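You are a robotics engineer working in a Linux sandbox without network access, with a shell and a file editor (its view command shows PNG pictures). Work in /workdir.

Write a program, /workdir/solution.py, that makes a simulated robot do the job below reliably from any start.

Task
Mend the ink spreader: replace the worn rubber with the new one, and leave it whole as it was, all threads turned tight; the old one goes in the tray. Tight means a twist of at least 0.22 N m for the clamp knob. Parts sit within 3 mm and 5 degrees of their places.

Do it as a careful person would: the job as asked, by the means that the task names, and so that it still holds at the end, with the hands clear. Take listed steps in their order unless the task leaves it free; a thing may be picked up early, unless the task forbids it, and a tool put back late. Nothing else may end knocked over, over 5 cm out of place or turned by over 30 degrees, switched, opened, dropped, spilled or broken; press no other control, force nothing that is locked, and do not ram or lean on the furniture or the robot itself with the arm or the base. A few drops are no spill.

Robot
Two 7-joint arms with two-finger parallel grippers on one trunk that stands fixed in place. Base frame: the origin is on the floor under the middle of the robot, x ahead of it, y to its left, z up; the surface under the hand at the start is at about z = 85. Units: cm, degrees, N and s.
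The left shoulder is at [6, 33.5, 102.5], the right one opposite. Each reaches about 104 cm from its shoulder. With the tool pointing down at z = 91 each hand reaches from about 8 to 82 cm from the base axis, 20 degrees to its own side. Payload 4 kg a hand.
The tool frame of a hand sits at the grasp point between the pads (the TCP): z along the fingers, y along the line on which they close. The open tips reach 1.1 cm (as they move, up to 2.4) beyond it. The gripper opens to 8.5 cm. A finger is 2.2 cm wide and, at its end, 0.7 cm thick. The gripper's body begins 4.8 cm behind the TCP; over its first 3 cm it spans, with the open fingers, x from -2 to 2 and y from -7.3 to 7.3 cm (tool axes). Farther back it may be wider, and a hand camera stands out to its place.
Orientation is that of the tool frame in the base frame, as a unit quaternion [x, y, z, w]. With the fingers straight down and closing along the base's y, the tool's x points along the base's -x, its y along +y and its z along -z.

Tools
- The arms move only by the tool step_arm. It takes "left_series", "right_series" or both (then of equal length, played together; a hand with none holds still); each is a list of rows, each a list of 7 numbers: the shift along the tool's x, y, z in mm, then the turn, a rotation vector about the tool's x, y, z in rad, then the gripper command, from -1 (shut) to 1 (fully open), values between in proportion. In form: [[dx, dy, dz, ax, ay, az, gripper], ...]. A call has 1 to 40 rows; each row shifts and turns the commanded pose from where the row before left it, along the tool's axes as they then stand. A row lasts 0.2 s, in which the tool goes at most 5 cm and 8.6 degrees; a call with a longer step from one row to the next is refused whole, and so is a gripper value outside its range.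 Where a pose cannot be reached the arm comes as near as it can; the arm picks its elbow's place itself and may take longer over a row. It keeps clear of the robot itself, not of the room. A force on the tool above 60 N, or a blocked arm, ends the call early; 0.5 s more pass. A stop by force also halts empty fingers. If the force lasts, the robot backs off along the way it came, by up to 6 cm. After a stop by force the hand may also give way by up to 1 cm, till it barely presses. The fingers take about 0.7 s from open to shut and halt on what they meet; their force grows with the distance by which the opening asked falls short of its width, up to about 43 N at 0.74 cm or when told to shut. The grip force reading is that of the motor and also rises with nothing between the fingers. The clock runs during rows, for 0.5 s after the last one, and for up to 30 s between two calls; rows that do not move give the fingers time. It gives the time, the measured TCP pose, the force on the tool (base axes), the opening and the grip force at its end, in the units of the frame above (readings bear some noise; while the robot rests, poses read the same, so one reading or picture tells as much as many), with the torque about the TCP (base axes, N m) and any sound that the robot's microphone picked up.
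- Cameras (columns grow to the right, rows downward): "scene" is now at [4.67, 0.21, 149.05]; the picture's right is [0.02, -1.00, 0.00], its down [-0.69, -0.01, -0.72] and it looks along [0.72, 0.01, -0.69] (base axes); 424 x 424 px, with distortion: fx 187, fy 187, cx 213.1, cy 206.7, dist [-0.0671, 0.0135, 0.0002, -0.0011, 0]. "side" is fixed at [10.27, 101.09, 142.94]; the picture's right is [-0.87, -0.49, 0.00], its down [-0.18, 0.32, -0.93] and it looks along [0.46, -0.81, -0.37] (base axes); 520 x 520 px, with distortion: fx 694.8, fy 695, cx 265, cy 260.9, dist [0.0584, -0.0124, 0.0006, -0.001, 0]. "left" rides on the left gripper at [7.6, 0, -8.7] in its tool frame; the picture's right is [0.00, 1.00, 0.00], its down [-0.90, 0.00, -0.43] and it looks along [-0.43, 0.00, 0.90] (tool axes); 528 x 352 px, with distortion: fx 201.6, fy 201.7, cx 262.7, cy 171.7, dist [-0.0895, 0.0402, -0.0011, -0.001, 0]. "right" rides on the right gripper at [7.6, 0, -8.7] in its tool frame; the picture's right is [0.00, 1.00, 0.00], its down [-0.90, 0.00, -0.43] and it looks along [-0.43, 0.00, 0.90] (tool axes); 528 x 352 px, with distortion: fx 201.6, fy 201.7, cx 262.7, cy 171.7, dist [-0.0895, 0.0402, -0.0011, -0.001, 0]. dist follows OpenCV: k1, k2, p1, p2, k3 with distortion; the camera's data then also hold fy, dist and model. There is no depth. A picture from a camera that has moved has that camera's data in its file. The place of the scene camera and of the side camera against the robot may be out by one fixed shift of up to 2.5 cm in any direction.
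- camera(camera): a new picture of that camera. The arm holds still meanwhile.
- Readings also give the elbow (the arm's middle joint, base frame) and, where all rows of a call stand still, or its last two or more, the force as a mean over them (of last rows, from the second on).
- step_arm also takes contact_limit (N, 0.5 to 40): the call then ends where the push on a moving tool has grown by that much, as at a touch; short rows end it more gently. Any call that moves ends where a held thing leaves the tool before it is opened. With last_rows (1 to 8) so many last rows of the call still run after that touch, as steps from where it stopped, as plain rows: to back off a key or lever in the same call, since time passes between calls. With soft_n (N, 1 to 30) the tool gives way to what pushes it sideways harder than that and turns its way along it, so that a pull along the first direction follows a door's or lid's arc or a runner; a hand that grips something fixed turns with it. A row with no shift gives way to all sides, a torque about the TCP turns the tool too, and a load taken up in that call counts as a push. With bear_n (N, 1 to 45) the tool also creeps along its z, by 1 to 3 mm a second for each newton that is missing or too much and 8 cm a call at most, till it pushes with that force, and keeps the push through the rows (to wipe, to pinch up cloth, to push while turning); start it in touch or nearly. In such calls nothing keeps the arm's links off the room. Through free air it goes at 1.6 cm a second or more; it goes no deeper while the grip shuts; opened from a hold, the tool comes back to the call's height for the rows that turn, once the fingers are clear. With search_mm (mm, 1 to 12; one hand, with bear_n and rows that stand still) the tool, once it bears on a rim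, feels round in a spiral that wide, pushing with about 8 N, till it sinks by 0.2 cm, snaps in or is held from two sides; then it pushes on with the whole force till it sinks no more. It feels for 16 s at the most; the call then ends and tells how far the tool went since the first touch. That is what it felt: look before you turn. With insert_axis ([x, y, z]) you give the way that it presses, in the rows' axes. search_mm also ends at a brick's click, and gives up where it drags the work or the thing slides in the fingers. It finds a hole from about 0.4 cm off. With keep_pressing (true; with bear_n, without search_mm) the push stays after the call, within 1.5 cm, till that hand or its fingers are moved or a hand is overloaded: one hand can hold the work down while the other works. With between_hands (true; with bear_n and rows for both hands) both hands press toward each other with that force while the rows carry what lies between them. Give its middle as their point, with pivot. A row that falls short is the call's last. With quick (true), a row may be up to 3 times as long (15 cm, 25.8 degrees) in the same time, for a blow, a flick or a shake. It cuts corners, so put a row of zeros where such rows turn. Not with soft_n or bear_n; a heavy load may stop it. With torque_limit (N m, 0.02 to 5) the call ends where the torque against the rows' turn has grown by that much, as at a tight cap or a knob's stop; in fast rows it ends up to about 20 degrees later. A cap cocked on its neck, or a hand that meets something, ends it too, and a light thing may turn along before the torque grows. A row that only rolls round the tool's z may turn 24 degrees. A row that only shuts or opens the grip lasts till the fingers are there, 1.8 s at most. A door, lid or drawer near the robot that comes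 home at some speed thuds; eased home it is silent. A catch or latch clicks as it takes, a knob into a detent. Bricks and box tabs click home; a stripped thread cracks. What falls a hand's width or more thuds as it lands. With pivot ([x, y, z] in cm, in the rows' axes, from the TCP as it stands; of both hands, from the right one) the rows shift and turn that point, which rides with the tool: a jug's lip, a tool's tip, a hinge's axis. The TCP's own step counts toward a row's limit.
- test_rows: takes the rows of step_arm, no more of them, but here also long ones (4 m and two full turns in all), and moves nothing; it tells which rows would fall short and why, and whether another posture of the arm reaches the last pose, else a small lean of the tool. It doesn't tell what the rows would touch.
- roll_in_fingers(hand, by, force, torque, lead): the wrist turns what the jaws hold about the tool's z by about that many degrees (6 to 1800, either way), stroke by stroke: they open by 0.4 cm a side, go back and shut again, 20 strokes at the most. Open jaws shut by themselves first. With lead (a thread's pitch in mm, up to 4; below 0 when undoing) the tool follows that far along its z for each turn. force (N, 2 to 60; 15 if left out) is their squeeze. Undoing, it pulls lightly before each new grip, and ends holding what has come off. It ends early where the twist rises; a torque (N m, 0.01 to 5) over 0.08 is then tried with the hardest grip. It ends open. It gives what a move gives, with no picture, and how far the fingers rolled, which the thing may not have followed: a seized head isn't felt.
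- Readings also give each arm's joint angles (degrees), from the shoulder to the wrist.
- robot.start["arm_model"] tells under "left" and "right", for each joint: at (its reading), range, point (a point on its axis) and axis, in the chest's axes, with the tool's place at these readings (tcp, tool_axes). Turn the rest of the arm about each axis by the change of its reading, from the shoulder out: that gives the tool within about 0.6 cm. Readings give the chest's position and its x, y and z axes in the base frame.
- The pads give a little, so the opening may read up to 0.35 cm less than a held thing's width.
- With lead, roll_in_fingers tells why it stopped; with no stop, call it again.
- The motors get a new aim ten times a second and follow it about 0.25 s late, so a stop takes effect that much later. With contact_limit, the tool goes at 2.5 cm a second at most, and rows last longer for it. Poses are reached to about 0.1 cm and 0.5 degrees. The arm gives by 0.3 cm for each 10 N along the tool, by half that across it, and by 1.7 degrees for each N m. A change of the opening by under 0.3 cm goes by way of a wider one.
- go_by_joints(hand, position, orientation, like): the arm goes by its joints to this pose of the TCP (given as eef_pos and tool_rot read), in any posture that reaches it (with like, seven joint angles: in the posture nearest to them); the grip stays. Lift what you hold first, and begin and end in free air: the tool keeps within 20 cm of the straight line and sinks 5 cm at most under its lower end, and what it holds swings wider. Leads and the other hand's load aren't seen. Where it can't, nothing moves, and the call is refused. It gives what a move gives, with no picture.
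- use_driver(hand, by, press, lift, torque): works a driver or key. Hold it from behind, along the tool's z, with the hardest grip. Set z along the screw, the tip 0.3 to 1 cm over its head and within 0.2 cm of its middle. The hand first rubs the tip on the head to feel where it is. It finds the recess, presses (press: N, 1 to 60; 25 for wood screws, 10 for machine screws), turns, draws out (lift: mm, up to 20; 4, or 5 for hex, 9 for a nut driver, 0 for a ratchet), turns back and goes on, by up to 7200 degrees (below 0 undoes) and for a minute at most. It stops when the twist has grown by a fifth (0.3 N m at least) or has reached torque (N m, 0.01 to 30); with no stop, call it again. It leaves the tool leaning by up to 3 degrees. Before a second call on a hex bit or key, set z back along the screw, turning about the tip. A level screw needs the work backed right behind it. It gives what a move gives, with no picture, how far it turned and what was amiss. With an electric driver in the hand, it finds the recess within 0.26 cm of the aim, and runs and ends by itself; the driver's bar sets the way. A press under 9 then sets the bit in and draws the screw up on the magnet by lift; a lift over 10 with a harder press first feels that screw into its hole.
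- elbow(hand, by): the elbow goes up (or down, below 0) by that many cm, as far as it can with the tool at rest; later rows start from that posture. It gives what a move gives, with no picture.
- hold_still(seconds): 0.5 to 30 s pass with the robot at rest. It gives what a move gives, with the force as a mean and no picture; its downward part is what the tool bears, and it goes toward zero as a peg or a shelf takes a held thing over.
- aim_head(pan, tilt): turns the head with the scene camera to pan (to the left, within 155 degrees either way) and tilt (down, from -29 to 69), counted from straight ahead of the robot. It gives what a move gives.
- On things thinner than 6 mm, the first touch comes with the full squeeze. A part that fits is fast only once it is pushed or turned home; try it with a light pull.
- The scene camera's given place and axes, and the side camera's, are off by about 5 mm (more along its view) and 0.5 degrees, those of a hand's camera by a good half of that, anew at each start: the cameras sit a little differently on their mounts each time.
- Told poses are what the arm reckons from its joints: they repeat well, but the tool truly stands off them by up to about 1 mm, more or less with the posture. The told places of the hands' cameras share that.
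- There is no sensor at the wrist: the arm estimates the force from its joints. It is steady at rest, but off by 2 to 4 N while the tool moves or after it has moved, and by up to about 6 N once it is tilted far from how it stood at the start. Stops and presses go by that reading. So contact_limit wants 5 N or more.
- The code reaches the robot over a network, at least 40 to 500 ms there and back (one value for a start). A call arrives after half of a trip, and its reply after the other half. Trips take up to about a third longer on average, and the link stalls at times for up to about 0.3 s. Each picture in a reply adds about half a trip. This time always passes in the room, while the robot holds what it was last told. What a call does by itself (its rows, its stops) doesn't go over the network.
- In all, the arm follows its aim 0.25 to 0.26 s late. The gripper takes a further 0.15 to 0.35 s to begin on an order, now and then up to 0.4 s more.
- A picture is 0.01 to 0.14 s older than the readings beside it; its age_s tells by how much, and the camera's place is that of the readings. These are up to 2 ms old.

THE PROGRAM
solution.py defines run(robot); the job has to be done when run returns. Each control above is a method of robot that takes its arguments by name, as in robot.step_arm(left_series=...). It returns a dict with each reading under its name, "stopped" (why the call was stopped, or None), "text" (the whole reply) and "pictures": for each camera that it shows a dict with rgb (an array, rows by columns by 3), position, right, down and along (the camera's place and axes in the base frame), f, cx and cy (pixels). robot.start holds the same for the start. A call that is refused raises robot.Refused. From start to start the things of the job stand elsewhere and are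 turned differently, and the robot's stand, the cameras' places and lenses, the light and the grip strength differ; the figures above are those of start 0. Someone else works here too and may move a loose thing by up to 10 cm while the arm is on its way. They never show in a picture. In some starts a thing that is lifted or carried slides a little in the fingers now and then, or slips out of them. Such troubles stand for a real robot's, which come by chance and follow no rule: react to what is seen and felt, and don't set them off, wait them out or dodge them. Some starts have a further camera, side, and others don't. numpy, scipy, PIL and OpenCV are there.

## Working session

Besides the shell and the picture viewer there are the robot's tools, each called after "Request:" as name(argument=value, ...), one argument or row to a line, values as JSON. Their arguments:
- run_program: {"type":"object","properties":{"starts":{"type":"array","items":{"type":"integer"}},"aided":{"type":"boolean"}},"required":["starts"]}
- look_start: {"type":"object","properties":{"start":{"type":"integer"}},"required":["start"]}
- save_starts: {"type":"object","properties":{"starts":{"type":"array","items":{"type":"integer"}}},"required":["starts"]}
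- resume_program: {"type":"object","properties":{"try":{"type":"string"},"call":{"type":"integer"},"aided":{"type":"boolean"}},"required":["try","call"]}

Start 0 reads:
t: 0.0
left_eef_pos: [40.47, 21.77, 114.99]
left_tool_rot: [0.002, 1.0, 0.0, 0.001]
left_contact_force: [0.0, 0.0, 0.0]
left_moment: [0.0, 0.0, 0.0]
left_opening: 8.51
left_finger_force: 0.0
left_joint angles: [-2.7, 7.8, -24.4, 79.8, 3.2, 93.0, 158.8]
left_elbow: [11.38, 33.8, 144.21]
right_eef_pos: [33.84, -16.5, 116.94]
right_tool_rot: [0.0, 1.0, 0.0, 0.0]
right_contact_force: [0.0, 0.0, 0.0]
right_moment: [0.0, 0.0, 0.0]
right_opening: 8.51
right_finger_force: 0.1
right_joint angles: [17.8, 1.9, -13.2, 82.1, 0.4, 96.1, 149.1]
right_elbow: [7.31, -33.2, 144.51]
chest position: [-0.0, 0.02, 102.48]
chest axes: [[1.0, 0.0, 0.0], [0.0, 1.0, 0.0], [0.0, 0.0, 1.0]]
head pan, tilt: [1.2, 44.0]
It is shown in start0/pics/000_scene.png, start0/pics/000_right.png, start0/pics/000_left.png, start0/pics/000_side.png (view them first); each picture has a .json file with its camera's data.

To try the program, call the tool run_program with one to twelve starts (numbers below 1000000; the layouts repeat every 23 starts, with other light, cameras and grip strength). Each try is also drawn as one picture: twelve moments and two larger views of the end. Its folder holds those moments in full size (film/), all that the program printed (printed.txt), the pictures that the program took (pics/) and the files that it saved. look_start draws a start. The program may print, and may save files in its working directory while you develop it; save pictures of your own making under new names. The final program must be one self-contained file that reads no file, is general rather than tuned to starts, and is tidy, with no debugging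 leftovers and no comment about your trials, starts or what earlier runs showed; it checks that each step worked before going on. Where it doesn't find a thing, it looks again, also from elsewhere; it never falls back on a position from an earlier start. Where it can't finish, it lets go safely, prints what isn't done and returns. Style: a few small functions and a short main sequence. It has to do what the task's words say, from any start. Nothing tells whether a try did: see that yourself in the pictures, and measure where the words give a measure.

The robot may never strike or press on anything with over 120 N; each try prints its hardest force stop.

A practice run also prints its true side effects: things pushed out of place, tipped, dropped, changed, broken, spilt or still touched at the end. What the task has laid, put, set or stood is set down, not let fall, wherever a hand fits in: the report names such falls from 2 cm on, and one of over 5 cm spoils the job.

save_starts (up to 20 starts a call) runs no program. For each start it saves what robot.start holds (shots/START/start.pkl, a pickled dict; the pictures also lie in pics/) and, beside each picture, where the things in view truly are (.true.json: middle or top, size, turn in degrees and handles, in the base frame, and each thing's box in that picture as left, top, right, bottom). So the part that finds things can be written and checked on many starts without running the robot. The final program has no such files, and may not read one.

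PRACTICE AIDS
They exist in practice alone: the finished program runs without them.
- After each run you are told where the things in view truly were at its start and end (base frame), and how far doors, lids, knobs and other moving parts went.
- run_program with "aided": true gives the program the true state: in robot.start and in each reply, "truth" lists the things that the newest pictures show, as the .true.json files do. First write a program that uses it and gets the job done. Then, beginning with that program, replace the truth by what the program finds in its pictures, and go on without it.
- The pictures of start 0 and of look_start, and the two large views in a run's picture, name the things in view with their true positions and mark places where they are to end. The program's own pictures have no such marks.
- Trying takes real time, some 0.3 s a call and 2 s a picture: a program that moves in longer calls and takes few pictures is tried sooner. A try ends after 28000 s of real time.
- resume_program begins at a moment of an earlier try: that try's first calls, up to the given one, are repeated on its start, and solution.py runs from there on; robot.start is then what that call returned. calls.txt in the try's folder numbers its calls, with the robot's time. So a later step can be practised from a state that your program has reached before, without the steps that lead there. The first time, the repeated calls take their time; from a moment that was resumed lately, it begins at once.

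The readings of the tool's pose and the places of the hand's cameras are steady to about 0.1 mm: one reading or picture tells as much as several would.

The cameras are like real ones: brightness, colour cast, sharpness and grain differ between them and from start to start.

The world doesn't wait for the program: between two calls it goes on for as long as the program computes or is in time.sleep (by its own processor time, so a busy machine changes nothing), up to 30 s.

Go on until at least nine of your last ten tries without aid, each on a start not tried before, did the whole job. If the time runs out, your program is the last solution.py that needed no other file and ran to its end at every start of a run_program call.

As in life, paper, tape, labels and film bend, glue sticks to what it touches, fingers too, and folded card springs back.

```bash
cd /workdir && ls -laR . | head -50 && cat start0/pics/*.json | head -200; nproc; free -g; python3 -c "import cv2, scipy, numpy; print(cv2.__version__, scipy.__version__, numpy.__version__)"
```

```text
.:
total 16
drwxr-xr-x  4 agent agent 4096 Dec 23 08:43 .
drwxr-xr-x 22 root  root  4096 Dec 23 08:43 ..
drwxr-xr-x  2 agent agent 4096 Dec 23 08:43 pics
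drwxr-xr-x  3 agent agent 4096 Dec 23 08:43 start0

./pics:
total 8
drwxr-xr-x 2 agent agent 4096 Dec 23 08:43 .
drwxr-xr-x 4 agent agent 4096 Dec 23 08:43 ..

./start0:
total 12
drwxr-xr-x 3 agent agent 4096 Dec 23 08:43 .
drwxr-xr-x 4 agent agent 4096 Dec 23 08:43 ..
drwxr-xr-x 2 agent agent 4096 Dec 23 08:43 pics

./start0/pics:
total 1176
drwxr-xr-x 2 agent agent   4096 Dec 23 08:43 .
drwxr-xr-x 3 agent agent   4096 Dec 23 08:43 ..
-rw-r--r-- 1 agent agent    274 Jan  1  1970 000_left.json
-rw-r--r-- 1 agent agent 230153 Jan  1  1970 000_left.png
-rw-r--r-- 1 agent agent    270 Jan  1  1970 000_right.json
-rw-r--r-- 1 agent agent 249619 Jan  1  1970 000_right.png
-rw-r--r-- 1 agent agent    271 Jan  1  1970 000_scene.json
-rw-r--r-- 1 agent agent 250003 Jan  1  1970 000_scene.png
-rw-r--r-- 1 agent agent    276 Jan  1  1970 000_side.json
-rw-r--r-- 1 agent agent 441490 Jan  1  1970 000_side.png
{"position": [32.84, 21.87, 123.53], "right": [0.0021, 1.0, -0.0009], "down": [0.9013, -0.0015, 0.4331], "along": [0.4331, -0.0017, -0.9013], "f": 201.6, "cx": 262.7, "cy": 171.7, "fy": 201.7, "dist": [-0.0895, 0.0402, -0.0011, -0.001, 0], "model": "radial", "age_s": 0.023}{"position": [26.1, -16.46, 125.62], "right": [-0.0004, 1.0, -0.0002], "down": [0.9021, 0.0005, 0.4316], "along": [0.4316, 0.0, -0.9021], "f": 201.6, "cx": 262.7, "cy": 171.7, "fy": 201.7, "dist": [-0.0895, 0.0402, -0.0011, -0.001, 0], "model": "radial", "age_s": 0.045}{"position": [4.67, 0.21, 149.05], "right": [0.0208, -0.9998, 0.0], "down": [-0.694, -0.0144, -0.7199], "along": [0.7197, 0.015, -0.6941], "f": 187.0, "cx": 213.1, "cy": 206.7, "fy": 187.0, "dist": [-0.0671, 0.0135, 0.0002, -0.0011, 0], "model": "radial", "age_s": 0.037}{"position": [10.27, 101.09, 142.94], "right": [-0.8692, -0.4945, 0.0], "down":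 [-0.1829, 0.3215, -0.9291], "along": [0.4594, -0.8075, -0.3699], "f": 694.8, "cx": 265.0, "cy": 260.9, "fy": 695.0, "dist": [0.0584, -0.0124, 0.0006, -0.001, 0], "model": "radial", "age_s": 0.057}2
               total        used        free      shared  buff/cache   available
Mem:               3           0           3           0           0           3
Swap:              0           0           0
4.12.0 1.16.1 2.3.5
```

View /workdir/start0/pics/000_scene.png

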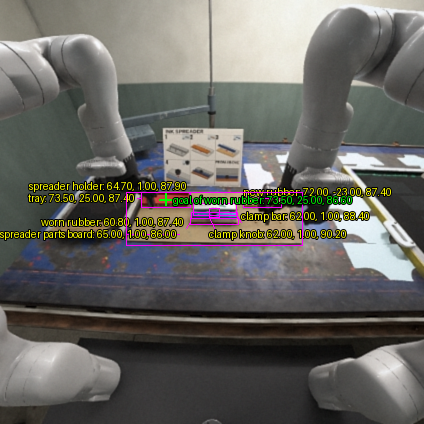

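View /workdir/start0/pics/000_right.png

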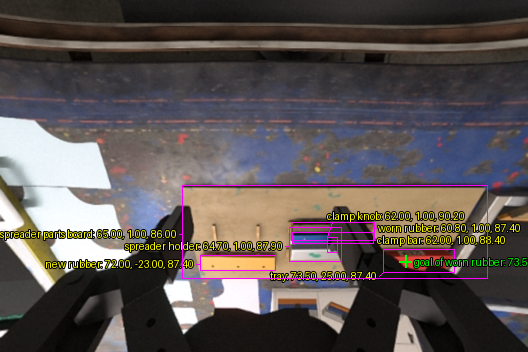

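View /workdir/start0/pics/000_left.png

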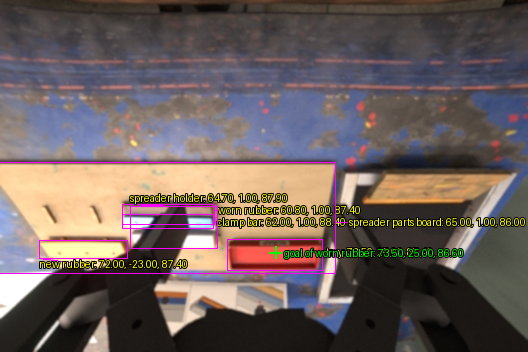

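View /workdir/start0/pics/000_side.png

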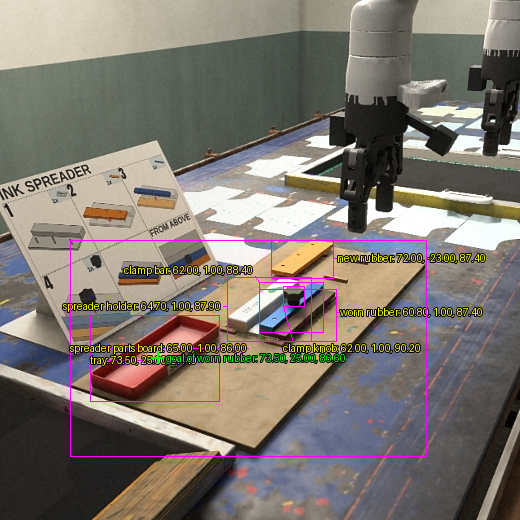

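Request:
save_starts(
  starts=[0,1,2,3,4,5,6,7,8,9,10,11],
)

```text
shots/0: start.pkl, pics/000_scene.true.json, pics/000_right.true.json, pics/000_left.true.json, pics/000_side.true.json
shots/1: start.pkl, pics/000_scene.true.json, pics/000_right.true.json, pics/000_left.true.json, pics/000_side.true.json
shots/2: start.pkl, pics/000_scene.true.json, pics/000_right.true.json, pics/000_left.true.json, pics/000_side.true.json
shots/3: start.pkl, pics/000_scene.true.json, pics/000_right.true.json, pics/000_left.true.json, pics/000_side.true.json
shots/4: start.pkl, pics/000_scene.true.json, pics/000_right.true.json, pics/000_left.true.json, pics/000_side.true.json
shots/5: start.pkl, pics/000_scene.true.json, pics/000_right.true.json, pics/000_left.true.json, pics/000_side.true.json
shots/6: start.pkl, pics/000_scene.true.json, pics/000_right.true.json, pics/000_left.true.json, pics/000_side.true.json
shots/7: start.pkl, pics/000_scene.true.json, pics/000_right.true.json, pics/000_left.true.json, pics/000_side.true.json
shots/8: start.pkl, pics/000_scene.true.json, pics/000_right.true.json, pics/000_left.true.json, pics/000_side.true.json
shots/9: start.pkl, pics/000_scene.true.json, pics/000_right.true.json, pics/000_left.true.json, pics/000_side.true.json
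shots/10: start.pkl, pics/000_scene.true.json, pics/000_right.true.json, pics/000_left.true.json, pics/000_side.true.json
shots/11: start.pkl, pics/000_scene.true.json, pics/000_right.true.json, pics/000_left.true.json, pics/000_side.true.json
```

```bash
cd /workdir && ls shots/0 shots/0/pics && cat shots/0/pics/000_side.true.json && python3 -c "
import pickle
s=pickle.load(open('shots/0/start.pkl','rb'))
for k,v in s.items():
    if k=='pictures':
        for c,p in v.items(): print(c,{a:(b if a!='rgb' else b.shape) for a,b in p.items()})
    else: print(k,':',v)
"
```

```text
shots/0:
pics
start.pkl

shots/0/pics:
000_left.json
000_left.png
000_left.true.json
000_right.json
000_right.png
000_right.true.json
000_scene.json
000_scene.png
000_scene.true.json
000_side.json
000_side.png
000_side.true.json
{"time_s": 0.0, "things": [{"name": "new rubber", "centre": [72.0, -23.0, 87.4], "size": [20.0, 5.0, 0.9], "yaw": -90.0, "tilt": 0, "foot_top_z": [87.0, 87.9], "box": [271, 240, 333, 278]}, {"name": "clamp bar", "centre": [62.0, 1.0, 88.4], "size": [20.0, 2.6, 1.0], "yaw": -90.0, "tilt": 0, "foot_top_z": [87.9, 88.9], "box": [259, 282, 323, 332]}, {"name": "clamp knob", "centre": [62.0, 1.0, 90.2], "size": [3.7, 3.2, 2.6], "yaw": -90.0, "tilt": 0, "foot_top_z": [88.9, 91.5], "box": [283, 286, 304, 306]}, {"name": "worn rubber", "centre": [60.8, 1.0, 87.4], "size": [20.0, 5.0, 0.9], "yaw": -90.0, "tilt": 0, "foot_top_z": [87.0, 87.9], "box": [259, 289, 336, 341]}, {"name": "tray", "top": [73.5, 25.0, 86.6], "size": [22.0, 7.8], "yaw": -90.0}, {"name": "spreader holder", "centre": [64.7, 1.0, 87.9], "size": [20.0, 10.6, 3.4], "yaw": -90.0, "tilt": 0, "foot_top_z": [86.2, 89.6], "box": [227, 277, 311, 341]}, {"name": "tray", "centre": [73.5, 25.0, 87.4], "size": [22.6, 8.5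, 2.4], "yaw": -90.0, "tilt": 0, "foot_top_z": [86.2, 88.6], "box": [90, 315, 219, 401]}, {"name": "spreader parts board", "centre": [65.0, 1.0, 86.0], "size": [72.0, 32.0, 2.0], "yaw": -90.0, "tilt": 0, "foot_top_z": [85.0, 87.0], "box": [70, 240, 426, 456]}]}stopped : None
text : t: 0.0
left_eef_pos: [40.47, 21.77, 114.99]
left_tool_rot: [0.002, 1.0, 0.0, 0.001]
left_contact_force: [0.0, 0.0, 0.0]
left_moment: [0.0, 0.0, 0.0]
left_opening: 8.51
left_finger_force: 0.0
left_joint angles: [-2.7, 7.8, -24.4, 79.8, 3.2, 93.0, 158.8]
left_elbow: [11.38, 33.8, 144.21]
right_eef_pos: [33.84, -16.5, 116.94]
right_tool_rot: [0.0, 1.0, 0.0, 0.0]
right_contact_force: [0.0, 0.0, 0.0]
right_moment: [0.0, 0.0, 0.0]
right_opening: 8.51
right_finger_force: 0.1
right_joint angles: [17.8, 1.9, -13.2, 82.1, 0.4, 96.1, 149.1]
right_elbow: [7.31, -33.2, 144.51]
chest position: [-0.0, 0.02, 102.48]
chest axes: [[1.0, 0.0, 0.0], [0.0, 1.0, 0.0], [0.0, 0.0, 1.0]]
head pan, tilt: [1.2, 44.0]
t : 0.0
left_eef_pos : [40.47, 21.77, 114.99]
left_tool_rot : [0.002, 1.0, 0.0, 0.001]
left_contact_force : [0.0, 0.0, 0.0]
left_moment : [0.0, 0.0, 0.0]
left_opening : 8.51
left_finger_force : 0.0
left_joint angles : [-2.7, 7.8, -24.4, 79.8, 3.2, 93.0, 158.8]
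left_elbow : [11.38, 33.8, 144.21]
right_eef_pos : [33.84, -16.5, 116.94]
right_tool_rot : [0.0, 1.0, 0.0, 0.0]
right_contact_force : [0.0, 0.0, 0.0]
right_moment : [0.0, 0.0, 0.0]
right_opening : 8.51
right_finger_force : 0.1
right_joint angles : [17.8, 1.9, -13.2, 82.1, 0.4, 96.1, 149.1]
right_elbow : [7.31, -33.2, 144.51]
chest position : [-0.0, 0.02, 102.48]
chest axes : [[1.0, 0.0, 0.0], [0.0, 1.0, 0.0], [0.0, 0.0, 1.0]]
head pan, tilt : [1.2, 44.0]
scene {'position': array([  4.67,   0.21, 149.05]), 'right': array([ 0.0208, -0.9998,  0.    ]), 'down': array([-0.694 , -0.0144, -0.7199]), 'along': array([ 0.7197,  0.015 , -0.6941]), 'f': 187.0, 'cx': 213.1, 'cy': 206.7, 'fy': 187.0, 'dist': array([-0.0671,  0.0135,  0.0002, -0.0011,  0.    ]), 'model': 'radial', 'age_s': 0.037, 'rgb': (424, 424, 3)}
right {'position': array([ 26.1 , -16.46, 125.62]), 'right': array([-4.e-04,  1.e+00, -2.e-04]), 'down': array([9.021e-01, 5.000e-04, 4.316e-01]), 'along': array([ 0.4316,  0.    , -0.9021]), 'f': 201.6, 'cx': 262.7, 'cy': 171.7, 'fy': 201.7, 'dist': array([-0.0895,  0.0402, -0.0011, -0.001 ,  0.    ]), 'model': 'radial', 'age_s': 0.045, 'rgb': (352, 528, 3)}
left {'position': array([ 32.84,  21.87, 123.53]), 'right': array([ 2.1e-03,  1.0e+00, -9.0e-04]), 'down': array([ 0.9013, -0.0015,  0.4331]), 'along': array([ 0.4331, -0.0017, -0.9013]), 'f': 201.6, 'cx': 262.7, 'cy': 171.7, 'fy': 201.7, 'dist': array([-0.0895,  0.0402, -0.0011, -0.001 ,  0.    ]), 'model': 'radial', 'age_s': 0.023, 'rgb': (352, 528, 3)}
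side {'position': array([ 10.27, 101.09, 142.94]), 'right': array([-0.8692, -0.4945,  0.    ]), 'down': array([-0.1829,  0.3215, -0.9291]), 'along': array([ 0.4594, -0.8075, -0.3699]), 'f': 694.8, 'cx': 265.0, 'cy': 260.9, 'fy': 695.0, 'dist': array([ 0.0584, -0.0124,  0.0006, -0.001 ,  0.    ]), 'model': 'radial', 'age_s': 0.057, 'rgb': (520, 520, 3)}
arm_model : {'left': {'at': [-2.67, 7.78, -24.39, 79.81, 3.23, 92.95, 158.81], 'range': [[-175.0, 175.0], [-126.0, 126.0], [-175.0, 175.0], [2.0, 145.0], [-175.0, 175.0], [-117.0, 117.0], [-175.0, 175.0]], 'point': [[6.0, 33.0, -12.84], [5.98, 33.54, 0.0], [8.79, 34.31, 20.84], [11.4, 33.85, 41.72], [30.55, 25.68, 42.88], [40.4, 21.81, 43.46], [40.43, 21.78, 26.71]], 'axis': [[0.0, 0.0, -1.0], [-0.0466, 0.9989, 0.0], [0.1353, 0.0063, 0.9908], [0.3663, 0.9288, -0.0559], [0.93, -0.3636, 0.054], [0.3641, 0.9314, 0.0004], [0.0024, -0.0005, -1.0]], 'slides': [False, False, False, False, False, False, False], 'tcp': [40.47, 21.78, 12.51], 'tool_axes': [[-1.0, 0.0029, -0.0024], [0.0029, 1.0, -0.0005], [0.0024, -0.0005, -1.0]]}, 'right': {'at': [17.79, 1.86, -13.18, 82.08, 0.43, 96.08, 149.07], 'range': [[-175.0, 175.0], [-126.0, 126.0], [-175.0, 175.0], [2.0, 145.0], [-175.0, 175.0], [-117.0, 117.0], [-175.0, 175.0]], 'point': [[6.0, -33.0, -12.84], [6.16, -33.51, 0.0], [7.01, -33.91, 21.03], [7.33, -33.15, 42.06], [24.79, -21.96, 44.28], [33.81, -16.53, 45.41], [33.81, -16.51, 28.66]], 'axis': [[0.0, 0.0, 1.0], [-0.3055, 0.9522, 0.0], [-0.031, -0.0099, -0.9995], [-0.5145, 0.8575, 0.0074], [-0.853, -0.5109, -0.1063], [-0.5138, 0.8579, -0.0001], [-0.0004, -0.0001, 1.0]], 'slides': [False, False, False, False, False, False, False], 'tcp': [33.82, -16.51, 14.46], 'tool_axes': [[-1.0, 0.0003, -0.0004], [0.0003, 1.0, 0.0001], [0.0004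, 0.0001, -1.0]]}}
```

Request:
save_starts(
  starts=[12,13,14,15,16,17,18,19,20,21,22],
)

```text
shots/12: start.pkl, pics/000_scene.true.json, pics/000_right.true.json, pics/000_left.true.json, pics/000_side.true.json
shots/13: start.pkl, pics/000_scene.true.json, pics/000_right.true.json, pics/000_left.true.json, pics/000_side.true.json
shots/14: start.pkl, pics/000_scene.true.json, pics/000_right.true.json, pics/000_left.true.json, pics/000_side.true.json
shots/15: start.pkl, pics/000_scene.true.json, pics/000_right.true.json, pics/000_left.true.json, pics/000_side.true.json
shots/16: start.pkl, pics/000_scene.true.json, pics/000_right.true.json, pics/000_left.true.json, pics/000_side.true.json
shots/17: start.pkl, pics/000_scene.true.json, pics/000_right.true.json, pics/000_left.true.json, pics/000_side.true.json
shots/18: start.pkl, pics/000_scene.true.json, pics/000_right.true.json, pics/000_left.true.json, pics/000_side.true.json
shots/19: start.pkl, pics/000_scene.true.json, pics/000_right.true.json, pics/000_left.true.json, pics/000_side.true.json
shots/20: start.pkl, pics/000_scene.true.json, pics/000_right.true.json, pics/000_left.true.json, pics/000_side.true.json
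shots/21: start.pkl, pics/000_scene.true.json, pics/000_right.true.json, pics/000_left.true.json, pics/000_side.true.json
shots/22: start.pkl, pics/000_scene.true.json, pics/000_right.true.json, pics/000_left.true.json, pics/000_side.true.json
```

```bash
cd /workdir && mkdir -p dev && cat > dev/summ.py <<'E'
import pickle, json, glob
for i in range(23):
    s=pickle.load(open(f'shots/{i}/start.pkl','rb'))
    th={}
    for f in glob.glob(f'shots/{i}/pics/*.true.json'):
        for t in json.load(open(f))['things']:
            th[t['name']+('_top' if 'top' in t else '')]=t
    print(i, list(s['pictures']), s['left_eef_pos'], s['right_eef_pos'], s['head pan, tilt'], s['chest position'])
    for k,t in sorted(th.items()):
        print('    ',k,t.get('centre',t.get('top')),t['size'],t['yaw'])
E
python3 dev/summ.py
python3 -c "
from PIL import Image
im=Image.open('shots/0/pics/000_side.png'); im.crop((0,130,440,470)).resize((1320,1020),Image.LANCZOS).save('dev/a.png')"
```

```text
0 ['scene', 'right', 'left', 'side'] [40.47, 21.77, 114.99] [33.84, -16.5, 116.94] [1.2, 44.0] [-0.0, 0.02, 102.48]
     clamp bar [62.0, 1.0, 88.4] [20.0, 2.6, 1.0] -90.0
     clamp knob [62.0, 1.0, 90.2] [3.7, 3.2, 2.6] -90.0
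     new rubber [72.0, -23.0, 87.4] [20.0, 5.0, 0.9] -90.0
     spreader holder [64.7, 1.0, 87.9] [20.0, 10.6, 3.4] -90.0
     spreader parts board [65.0, 1.0, 86.0] [72.0, 32.0, 2.0] -90.0
     tray [73.5, 25.0, 87.4] [22.6, 8.5, 2.4] -90.0
     tray_top [73.5, 25.0, 86.6] [22.0, 7.8] -90.0
     worn rubber [60.8, 1.0, 87.4] [20.0, 5.0, 0.9] -90.0
1 ['scene', 'right', 'left', 'side'] [41.88, 19.02, 110.85] [42.6, -17.3, 114.17] [-5.3, 38.8] [-0.0, -0.01, 102.49]
     clamp bar [62.0, 1.0, 88.4] [20.0, 2.6, 1.0] -90.0
     clamp knob [62.0, 1.0, 90.2] [3.7, 3.2, 2.6] -90.0
     new rubber [72.0, -23.0, 87.4] [20.0, 5.0, 0.9] -90.0
     spreader holder [64.7, 1.0, 87.9] [20.0, 10.6, 3.4] -90.0
     spreader parts board [65.0, 1.0, 86.0] [72.0, 32.0, 2.0] -90.0
     tray [73.5, 25.0, 87.4] [22.6, 8.5, 2.4] -90.0
     tray_top [73.5, 25.0, 86.6] [22.0, 7.8] -90.0
     worn rubber [60.8, 1.0, 87.4] [20.0, 5.0, 0.9] -90.0
2 ['scene', 'right', 'left', 'side'] [42.31, 18.01, 115.41] [36.16, -10.38, 115.95] [2.8, 44.4] [0.01, 0.01, 102.5]
     clamp bar [62.0, 6.0, 88.4] [20.0, 2.6, 1.0] -90.0
     clamp knob [62.0, 6.0, 90.2] [3.7, 3.2, 2.6] -90.0
     new rubber [72.0, -18.0, 87.4] [20.0, 5.0, 0.9] -90.0
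     spreader holder [64.7, 6.0, 87.9] [20.0, 10.6, 3.4] -90.0
     spreader parts board [65.0, 6.0, 86.0] [72.0, 32.0, 2.0] -90.0
     tray [73.5, 30.0, 87.4] [22.6, 8.5, 2.4] -90.0
     tray_top [73.5, 30.0, 86.6] [22.0, 7.8] -90.0
     worn rubber [60.8, 6.0, 87.4] [20.0, 5.0, 0.9] -90.0
3 ['scene', 'right', 'left', 'side'] [34.42, 15.23, 121.29] [32.49, -18.93, 119.41] [-3.3, 46.7] [0.01, 0.02, 102.48]
     clamp bar [62.0, -4.0, 88.4] [20.0, 2.6, 1.0] -90.0
     clamp knob [62.0, -4.0, 90.2] [3.7, 3.2, 2.6] -90.0
     new rubber [72.0, -28.0, 87.4] [20.0, 5.0, 0.9] -90.0
     tray_top [73.5, 20.0, 86.6] [22.0, 7.8] -90.0
     worn rubber [60.8, -4.0, 87.4] [20.0, 5.0, 0.9] -90.0
4 ['scene', 'right', 'left', 'side'] [38.3, 25.45, 114.41] [36.69, -8.17, 116.12] [5.4, 40.1] [-0.0, 0.01, 102.48]
     clamp bar [62.0, 6.0, 88.4] [20.0, 2.6, 1.0] -90.0
     clamp knob [62.0, 6.0, 90.2] [3.7, 3.2, 2.6] -90.0
     new rubber [72.0, -18.0, 87.4] [20.0, 5.0, 0.9] -90.0
     spreader holder [64.7, 6.0, 87.9] [20.0, 10.6, 3.4] -90.0
     spreader parts board [65.0, 6.0, 86.0] [72.0, 32.0, 2.0] -90.0
     tray [73.5, 30.0, 87.4] [22.6, 8.5, 2.4] -90.0
     tray_top [73.5, 30.0, 86.6] [22.0, 7.8] -90.0
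     worn rubber [60.8, 6.0, 87.4] [20.0, 5.0, 0.9] -90.0
5 ['scene', 'right', 'left', 'side'] [33.39, 17.33, 120.45] [37.18, -5.67, 116.64] [6.6, 43.6] [-0.0, 0.03, 102.47]
     clamp bar [62.0, 11.0, 88.4] [20.0, 2.6, 1.0] -90.0
     clamp knob [62.0, 11.0, 90.2] [3.7, 3.2, 2.6] -90.0
     new rubber [72.0, -13.0, 87.4] [20.0, 5.0, 0.9] -90.0
     spreader holder [64.7, 11.0, 87.9] [20.0, 10.6, 3.4] -90.0
     spreader parts board [65.0, 11.0, 86.0] [72.0, 32.0, 2.0] -90.0
     tray_top [73.5, 35.0, 86.6] [22.0, 7.8] -90.0
     worn rubber [60.8, 11.0, 87.4] [20.0, 5.0, 0.9] -90.0
6 ['scene', 'right', 'left', 'side'] [44.38, 12.17, 112.48] [39.58, -23.38, 114.32] [-1.6, 43.3] [0.01, 0.02, 102.47]
     clamp bar [62.0, -9.0, 88.4] [20.0, 2.6, 1.0] -90.0
     clamp knob [62.0, -9.0, 90.2] [3.7, 3.2, 2.6] -90.0
     new rubber [72.0, -33.0, 87.4] [20.0, 5.0, 0.9] -90.0
     small squeegee [53.7, 47.0, 88.4] [24.0, 11.0, 1.9] -90.0
     spreader holder [64.7, -9.0, 87.9] [20.0, 10.6, 3.4] -90.0
     spreader parts board [65.0, -9.0, 86.0] [72.0, 32.0, 2.0] -90.0
     tray [73.5, 15.0, 87.4] [22.6, 8.5, 2.4] -90.0
     tray_top [73.5, 15.0, 86.6] [22.0, 7.8] -90.0
     worn rubber [60.8, -9.0, 87.4] [20.0, 5.0, 0.9] -90.0
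7 ['scene', 'right', 'left', 'side'] [34.93, 13.91, 119.98] [35.48, -12.36, 118.54] [2.1, 43.3] [0.01, -0.02, 102.49]
     clamp bar [62.0, 1.0, 88.4] [20.0, 2.6, 1.0] -90.0
     clamp knob [62.0, 1.0, 90.2] [3.7, 3.2, 2.6] -90.0
     new rubber [72.0, -23.0, 87.4] [20.0, 5.0, 0.9] -90.0
     tray_top [73.5, 25.0, 86.6] [22.0, 7.8] -90.0
     worn rubber [60.8, 1.0, 87.4] [20.0, 5.0, 0.9] -90.0
8 ['scene', 'right', 'left', 'side'] [34.59, 14.74, 116.93] [42.32, -17.82, 111.63] [-7.2, 45.3] [0.01, -0.01, 102.49]
     clamp bar [62.0, -4.0, 88.4] [20.0, 2.6, 1.0] -90.0
     clamp knob [62.0, -4.0, 90.2] [3.7, 3.2, 2.6] -90.0
     new rubber [72.0, -28.0, 87.4] [20.0, 5.0, 0.9] -90.0
     spreader holder [64.7, -4.0, 87.9] [20.0, 10.6, 3.4] -90.0
     spreader parts board [65.0, -4.0, 86.0] [72.0, 32.0, 2.0] -90.0
     tray_top [73.5, 20.0, 86.6] [22.0, 7.8] -90.0
     worn rubber [60.8, -4.0, 87.4] [20.0, 5.0, 0.9] -90.0
9 ['scene', 'right', 'left', 'side'] [40.28, 22.38, 117.14] [35.86, -11.19, 117.57] [-1.7, 45.4] [-0.0, -0.0, 102.48]
     clamp bar [62.0, 1.0, 88.4] [20.0, 2.6, 1.0] -90.0
     clamp knob [62.0, 1.0, 90.2] [3.7, 3.2, 2.6] -90.0
     new rubber [72.0, -23.0, 87.4] [20.0, 5.0, 0.9] -90.0
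     spreader holder [64.7, 1.0, 87.9] [20.0, 10.6, 3.4] -90.0
     spreader parts board [65.0, 1.0, 86.0] [72.0, 32.0, 2.0] -90.0
     tray_top [73.5, 25.0, 86.6] [22.0, 7.8] -90.0
     worn rubber [60.8, 1.0, 87.4] [20.0, 5.0, 0.9] -90.0
10 ['scene', 'right', 'left', 'side'] [43.03, 16.16, 108.34] [34.51, -15.07, 120.08] [-5.7, 45.4] [0.01, 0.01, 102.49]
     clamp bar [62.0, -4.0, 88.4] [20.0, 2.6, 1.0] -90.0
     clamp knob [62.0, -4.0, 90.2] [3.7, 3.2, 2.6] -90.0
     new rubber [72.0, -28.0, 87.4] [20.0, 5.0, 0.9] -90.0
     small squeegee [53.7, 52.0, 88.4] [24.0, 11.0, 1.9] -90.0
     spreader holder [64.7, -4.0, 87.9] [20.0, 10.6, 3.4] -90.0
     spreader parts board [65.0, -4.0, 86.0] [72.0, 32.0, 2.0] -90.0
     tray [73.5, 20.0, 87.4] [22.6, 8.5, 2.4] -90.0
     tray_top [73.5, 20.0, 86.6] [22.0, 7.8] -90.0
     worn rubber [60.8, -4.0, 87.4] [20.0, 5.0, 0.9] -90.0
11 ['scene', 'right', 'left', 'side'] [41.16, 20.51, 112.15] [36.47, -9.34, 114.05] [4.9, 54.4] [0.0, 0.01, 102.48]
     clamp bar [62.0, 6.0, 88.4] [20.0, 2.6, 1.0] -90.0
     clamp knob [62.0, 6.0, 90.2] [3.7, 3.2, 2.6] -90.0
     new rubber [72.0, -18.0, 87.4] [20.0, 5.0, 0.9] -90.0
     spreader holder [64.7, 6.0, 87.9] [20.0, 10.6, 3.4] -90.0
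     spreader parts board [65.0, 6.0, 86.0] [72.0, 32.0, 2.0] -90.0
     tray [73.5, 30.0, 87.4] [22.6, 8.5, 2.4] -90.0
     tray_top [73.5, 30.0, 86.6] [22.0, 7.8] -90.0
     worn rubber [60.8, 6.0, 87.4] [20.0, 5.0, 0.9] -90.0
12 ['scene', 'right', 'left', 'side'] [36.93, 27.41, 113.98] [35.57, -12.3, 118.13] [7.7, 43.9] [-0.01, -0.01, 102.48]
     clamp bar [62.0, 11.0, 88.4] [20.0, 2.6, 1.0] -90.0
     clamp knob [62.0, 11.0, 90.2] [3.7, 3.2, 2.6] -90.0
     new rubber [72.0, -13.0, 87.4] [20.0, 5.0, 0.9] -90.0
     spreader holder [64.7, 11.0, 87.9] [20.0, 10.6, 3.4] -90.0
     spreader parts board [65.0, 11.0, 86.0] [72.0, 32.0, 2.0] -90.0
     tray_top [73.5, 35.0, 86.6] [22.0, 7.8] -90.0
     worn rubber [60.8, 11.0, 87.4] [20.0, 5.0, 0.9] -90.0
13 ['scene', 'right', 'left', 'side'] [39.93, 22.8, 112.12] [43.99, -13.49, 112.65] [8.3, 44.2] [-0.0, -0.02, 102.47]
     clamp bar [62.0, 6.0, 88.4] [20.0, 2.6, 1.0] -90.0
     clamp knob [62.0, 6.0, 90.2] [3.7, 3.2, 2.6] -90.0
     new rubber [72.0, -18.0, 87.4] [20.0, 5.0, 0.9] -90.0
     spreader holder [64.7, 6.0, 87.9] [20.0, 10.6, 3.4] -90.0
     spreader parts board [65.0, 6.0, 86.0] [72.0, 32.0, 2.0] -90.0
     tray [73.5, 30.0, 87.4] [22.6, 8.5, 2.4] -90.0
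     tray_top [73.5, 30.0, 86.6] [22.0, 7.8] -90.0
     worn rubber [60.8, 6.0, 87.4] [20.0, 5.0, 0.9] -90.0
14 ['scene', 'right', 'left', 'side'] [35.2, 13.29, 117.64] [41.17, -20.49, 115.37] [4.8, 54.2] [0.01, 0.01, 102.48]
     clamp bar [62.0, 1.0, 88.4] [20.0, 2.6, 1.0] -90.0
     clamp knob [62.0, 1.0, 90.2] [3.7, 3.2, 2.6] -90.0
     new rubber [72.0, -23.0, 87.4] [20.0, 5.0, 0.9] -90.0
     spreader holder [64.7, 1.0, 87.9] [20.0, 10.6, 3.4] -90.0
     spreader parts board [65.0, 1.0, 86.0] [72.0, 32.0, 2.0] -90.0
     tray_top [73.5, 25.0, 86.6] [22.0, 7.8] -90.0
     worn rubber [60.8, 1.0, 87.4] [20.0, 5.0, 0.9] -90.0
15 ['scene', 'right', 'left', 'side'] [40.97, 20.81, 110.76] [43.61, -14.41, 111.02] [1.6, 56.6] [0.01, -0.01, 102.49]
     clamp bar [62.0, 1.0, 88.4] [20.0, 2.6, 1.0] -90.0
     clamp knob [62.0, 1.0, 90.2] [3.7, 3.2, 2.6] -90.0
     new rubber [72.0, -23.0, 87.4] [20.0, 5.0, 0.9] -90.0
     small squeegee [53.7, 57.0, 88.4] [24.0, 11.0, 1.9] -90.0
     spreader holder [64.7, 1.0, 87.9] [20.0, 10.6, 3.4] -90.0
     spreader parts board [65.0, 1.0, 86.0] [72.0, 32.0, 2.0] -90.0
     tray [73.5, 25.0, 87.4] [22.6, 8.5, 2.4] -90.0
     tray_top [73.5, 25.0, 86.6] [22.0, 7.8] -90.0
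     worn rubber [60.8, 1.0, 87.4] [20.0, 5.0, 0.9] -90.0
16 ['scene', 'right', 'left', 'side'] [38.03, 25.94, 113.39] [45.05, -9.51, 111.65] [8.1, 40.8] [0.01, 0.01, 102.49]
     clamp bar [62.0, 11.0, 88.4] [20.0, 2.6, 1.0] -90.0
     clamp knob [62.0, 11.0, 90.2] [3.7, 3.2, 2.6] -90.0
     new rubber [72.0, -13.0, 87.4] [20.0, 5.0, 0.9] -90.0
     spreader holder [64.7, 11.0, 87.9] [20.0, 10.6, 3.4] -90.0
     spreader parts board [65.0, 11.0, 86.0] [72.0, 32.0, 2.0] -90.0
     tray_top [73.5, 35.0, 86.6] [22.0, 7.8] -90.0
     worn rubber [60.8, 11.0, 87.4] [20.0, 5.0, 0.9] -90.0
17 ['scene', 'right', 'left', 'side'] [40.72, 21.31, 116.81] [43.41, -15.13, 108.37] [2.2, 44.7] [0.01, 0.01, 102.47]
     clamp bar [62.0, 1.0, 88.4] [20.0, 2.6, 1.0] -90.0
     clamp knob [62.0, 1.0, 90.2] [3.7, 3.2, 2.6] -90.0
     new rubber [72.0, -23.0, 87.4] [20.0, 5.0, 0.9] -90.0
     spreader holder [64.7, 1.0, 87.9] [20.0, 10.6, 3.4] -90.0
     spreader parts board [65.0, 1.0, 86.0] [72.0, 32.0, 2.0] -90.0
     tray [73.5, 25.0, 87.4] [22.6, 8.5, 2.4] -90.0
     tray_top [73.5, 25.0, 86.6] [22.0, 7.8] -90.0
     worn rubber [60.8, 1.0, 87.4] [20.0, 5.0, 0.9] -90.0
18 ['scene', 'right', 'left', 'side'] [40.55, 21.68, 116.34] [43.23, -15.73, 114.34] [4.9, 44.1] [-0.01, -0.01, 102.5]
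     clamp bar [62.0, 6.0, 88.4] [20.0, 2.6, 1.0] -90.0
     clamp knob [62.0, 6.0, 90.2] [3.7, 3.2, 2.6] -90.0
     new rubber [72.0, -18.0, 87.4] [20.0, 5.0, 0.9] -90.0
     spreader holder [64.7, 6.0, 87.9] [20.0, 10.6, 3.4] -90.0
     spreader parts board [65.0, 6.0, 86.0] [72.0, 32.0, 2.0] -90.0
     tray_top [73.5, 30.0, 86.6] [22.0, 7.8] -90.0
     worn rubber [60.8, 6.0, 87.4] [20.0, 5.0, 0.9] -90.0
19 ['scene', 'right', 'left', 'side'] [35.7, 11.76, 119.28] [42.56, -17.37, 111.44] [-4.0, 41.6] [0.01, -0.01, 102.47]
     clamp bar [62.0, 1.0, 88.4] [20.0, 2.6, 1.0] -90.0
     clamp knob [62.0, 1.0, 90.2] [3.7, 3.2, 2.6] -90.0
     new rubber [72.0, -23.0, 87.4] [20.0, 5.0, 0.9] -90.0
     spreader holder [64.7, 1.0, 87.9] [20.0, 10.6, 3.4] -90.0
     spreader parts board [65.0, 1.0, 86.0] [72.0, 32.0, 2.0] -90.0
     tray_top [73.5, 25.0, 86.6] [22.0, 7.8] -90.0
     worn rubber [60.8, 1.0, 87.4] [20.0, 5.0, 0.9] -90.0
20 ['scene', 'right', 'left', 'side'] [41.03, 20.74, 113.82] [41.24, -20.41, 114.59] [3.2, 47.9] [0.01, 0.01, 102.49]
     clamp bar [62.0, 1.0, 88.4] [20.0, 2.6, 1.0] -90.0
     clamp knob [62.0, 1.0, 90.2] [3.7, 3.2, 2.6] -90.0
     new rubber [72.0, -23.0, 87.4] [20.0, 5.0, 0.9] -90.0
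     spreader holder [64.7, 1.0, 87.9] [20.0, 10.6, 3.4] -90.0
     spreader parts board [65.0, 1.0, 86.0] [72.0, 32.0, 2.0] -90.0
     tray [73.5, 25.0, 87.4] [22.6, 8.5, 2.4] -90.0
     tray_top [73.5, 25.0, 86.6] [22.0, 7.8] -90.0
     worn rubber [60.8, 1.0, 87.4] [20.0, 5.0, 0.9] -90.0
21 ['scene', 'right', 'left', 'side'] [43.6, 14.61, 110.93] [41.44, -20.06, 115.97] [0.0, 37.7] [0.0, -0.02, 102.49]
     clamp bar [62.0, -9.0, 88.4] [20.0, 2.6, 1.0] -90.0
     clamp knob [62.0, -9.0, 90.2] [3.7, 3.2, 2.6] -90.0
     new rubber [72.0, -33.0, 87.4] [20.0, 5.0, 0.9] -90.0
     small squeegee [53.7, 47.0, 88.4] [24.0, 11.0, 1.9] -90.0
     spreader holder [64.7, -9.0, 87.9] [20.0, 10.6, 3.4] -90.0
     spreader parts board [65.0, -9.0, 86.0] [72.0, 32.0, 2.0] -90.0
     tray [73.5, 15.0, 87.4] [22.6, 8.5, 2.4] -90.0
     tray_top [73.5, 15.0, 86.6] [22.0, 7.8] -90.0
     worn rubber [60.8, -9.0, 87.4] [20.0, 5.0, 0.9] -90.0
22 ['scene', 'right', 'left', 'side'] [38.84, 24.59, 111.24] [36.66, -8.46, 118.86] [3.6, 43.7] [0.01, -0.0, 102.48]
     clamp bar [62.0, 6.0, 88.4] [20.0, 2.6, 1.0] -90.0
     clamp knob [62.0, 6.0, 90.2] [3.7, 3.2, 2.6] -90.0
     new rubber [72.0, -18.0, 87.4] [20.0, 5.0, 0.9] -90.0
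     spreader holder [64.7, 6.0, 87.9] [20.0, 10.6, 3.4] -90.0
     spreader parts board [65.0, 6.0, 86.0] [72.0, 32.0, 2.0] -90.0
     tray [73.5, 30.0, 87.4] [22.6, 8.5, 2.4] -90.0
     tray_top [73.5, 30.0, 86.6] [22.0, 7.8] -90.0
     worn rubber [60.8, 6.0, 87.4] [20.0, 5.0, 0.9] -90.0
```

View /workdir/dev/a.png

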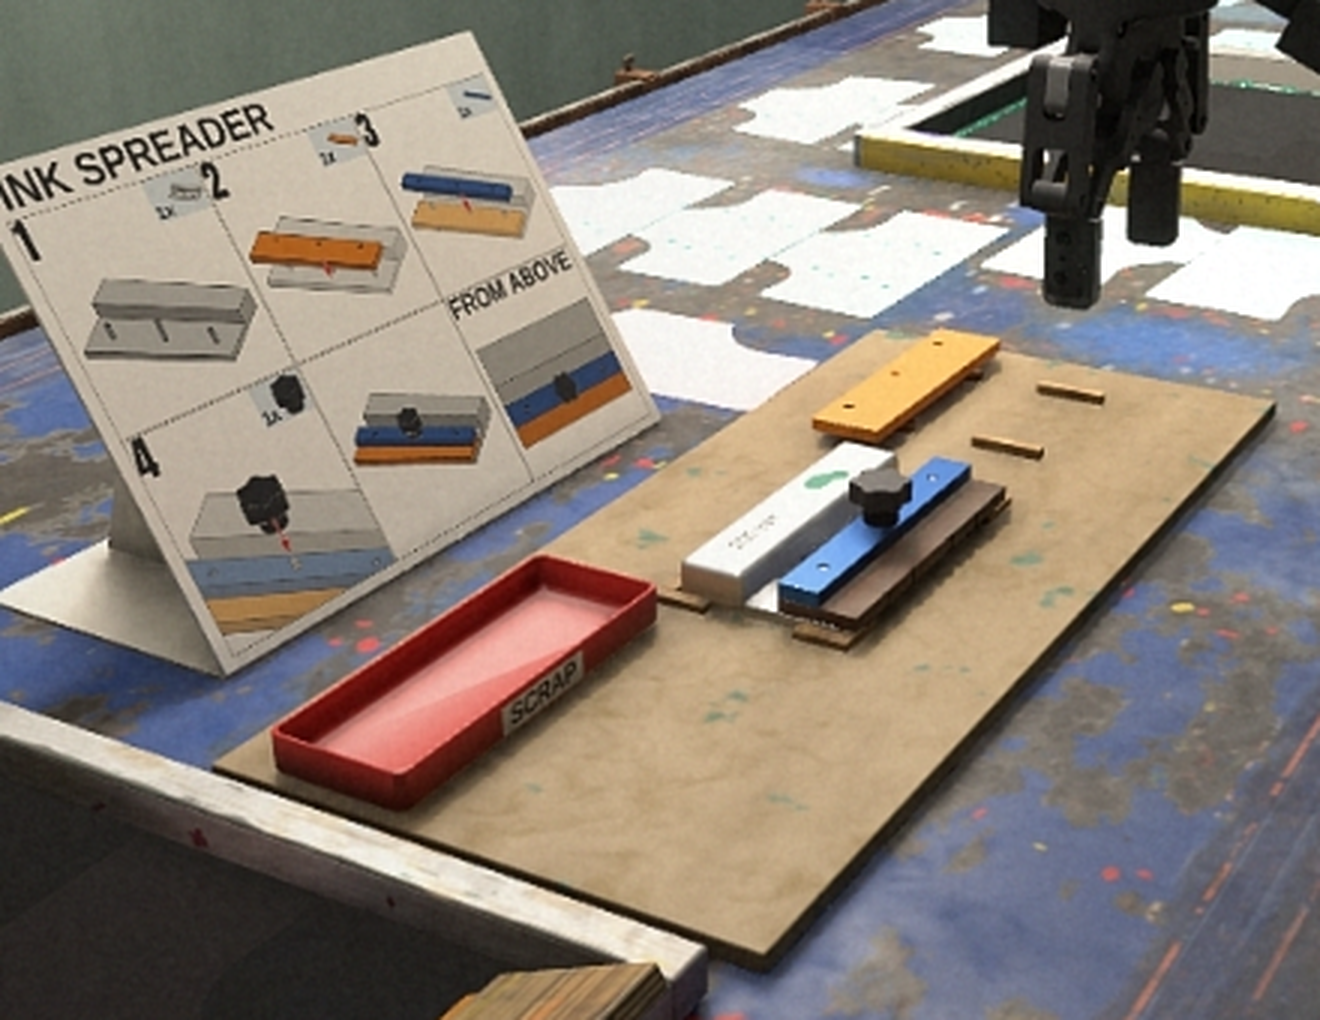

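```bash
cd /workdir && cat > dev/mont.py <<'E'
from PIL import Image
import sys
def mont(files, cols, out, scale=1.0):
    ims=[Image.open(f).convert('RGB') for f in files]
    w=int(max(i.width for i in ims)*scale); h=int(max(i.height for i in ims)*scale)
    rows=(len(ims)+cols-1)//cols
    M=Image.new('RGB',(w*cols,h*rows))
    for k,i in enumerate(ims):
        M.paste(i.resize((int(i.width*scale),int(i.height*scale)),Image.LANCZOS),((k%cols)*w,(k//cols)*h))
    M.save(out)
if __name__=='__main__':
    mont(sys.argv[4:],int(sys.argv[2]),sys.argv[1],float(sys.argv[3]))
E
python3 dev/mont.py dev/a.png 4 0.85 $(for i in 1 2 3 4 5 6 7 8 9 10 11 12; do echo shots/$i/pics/000_side.png; done)
python3 dev/mont.py dev/b.png 4 1 $(for i in 1 2 3 4 5 6 7 8 9 10 11 12; do echo shots/$i/pics/000_scene.png; done)
```

```text
(no output)
```

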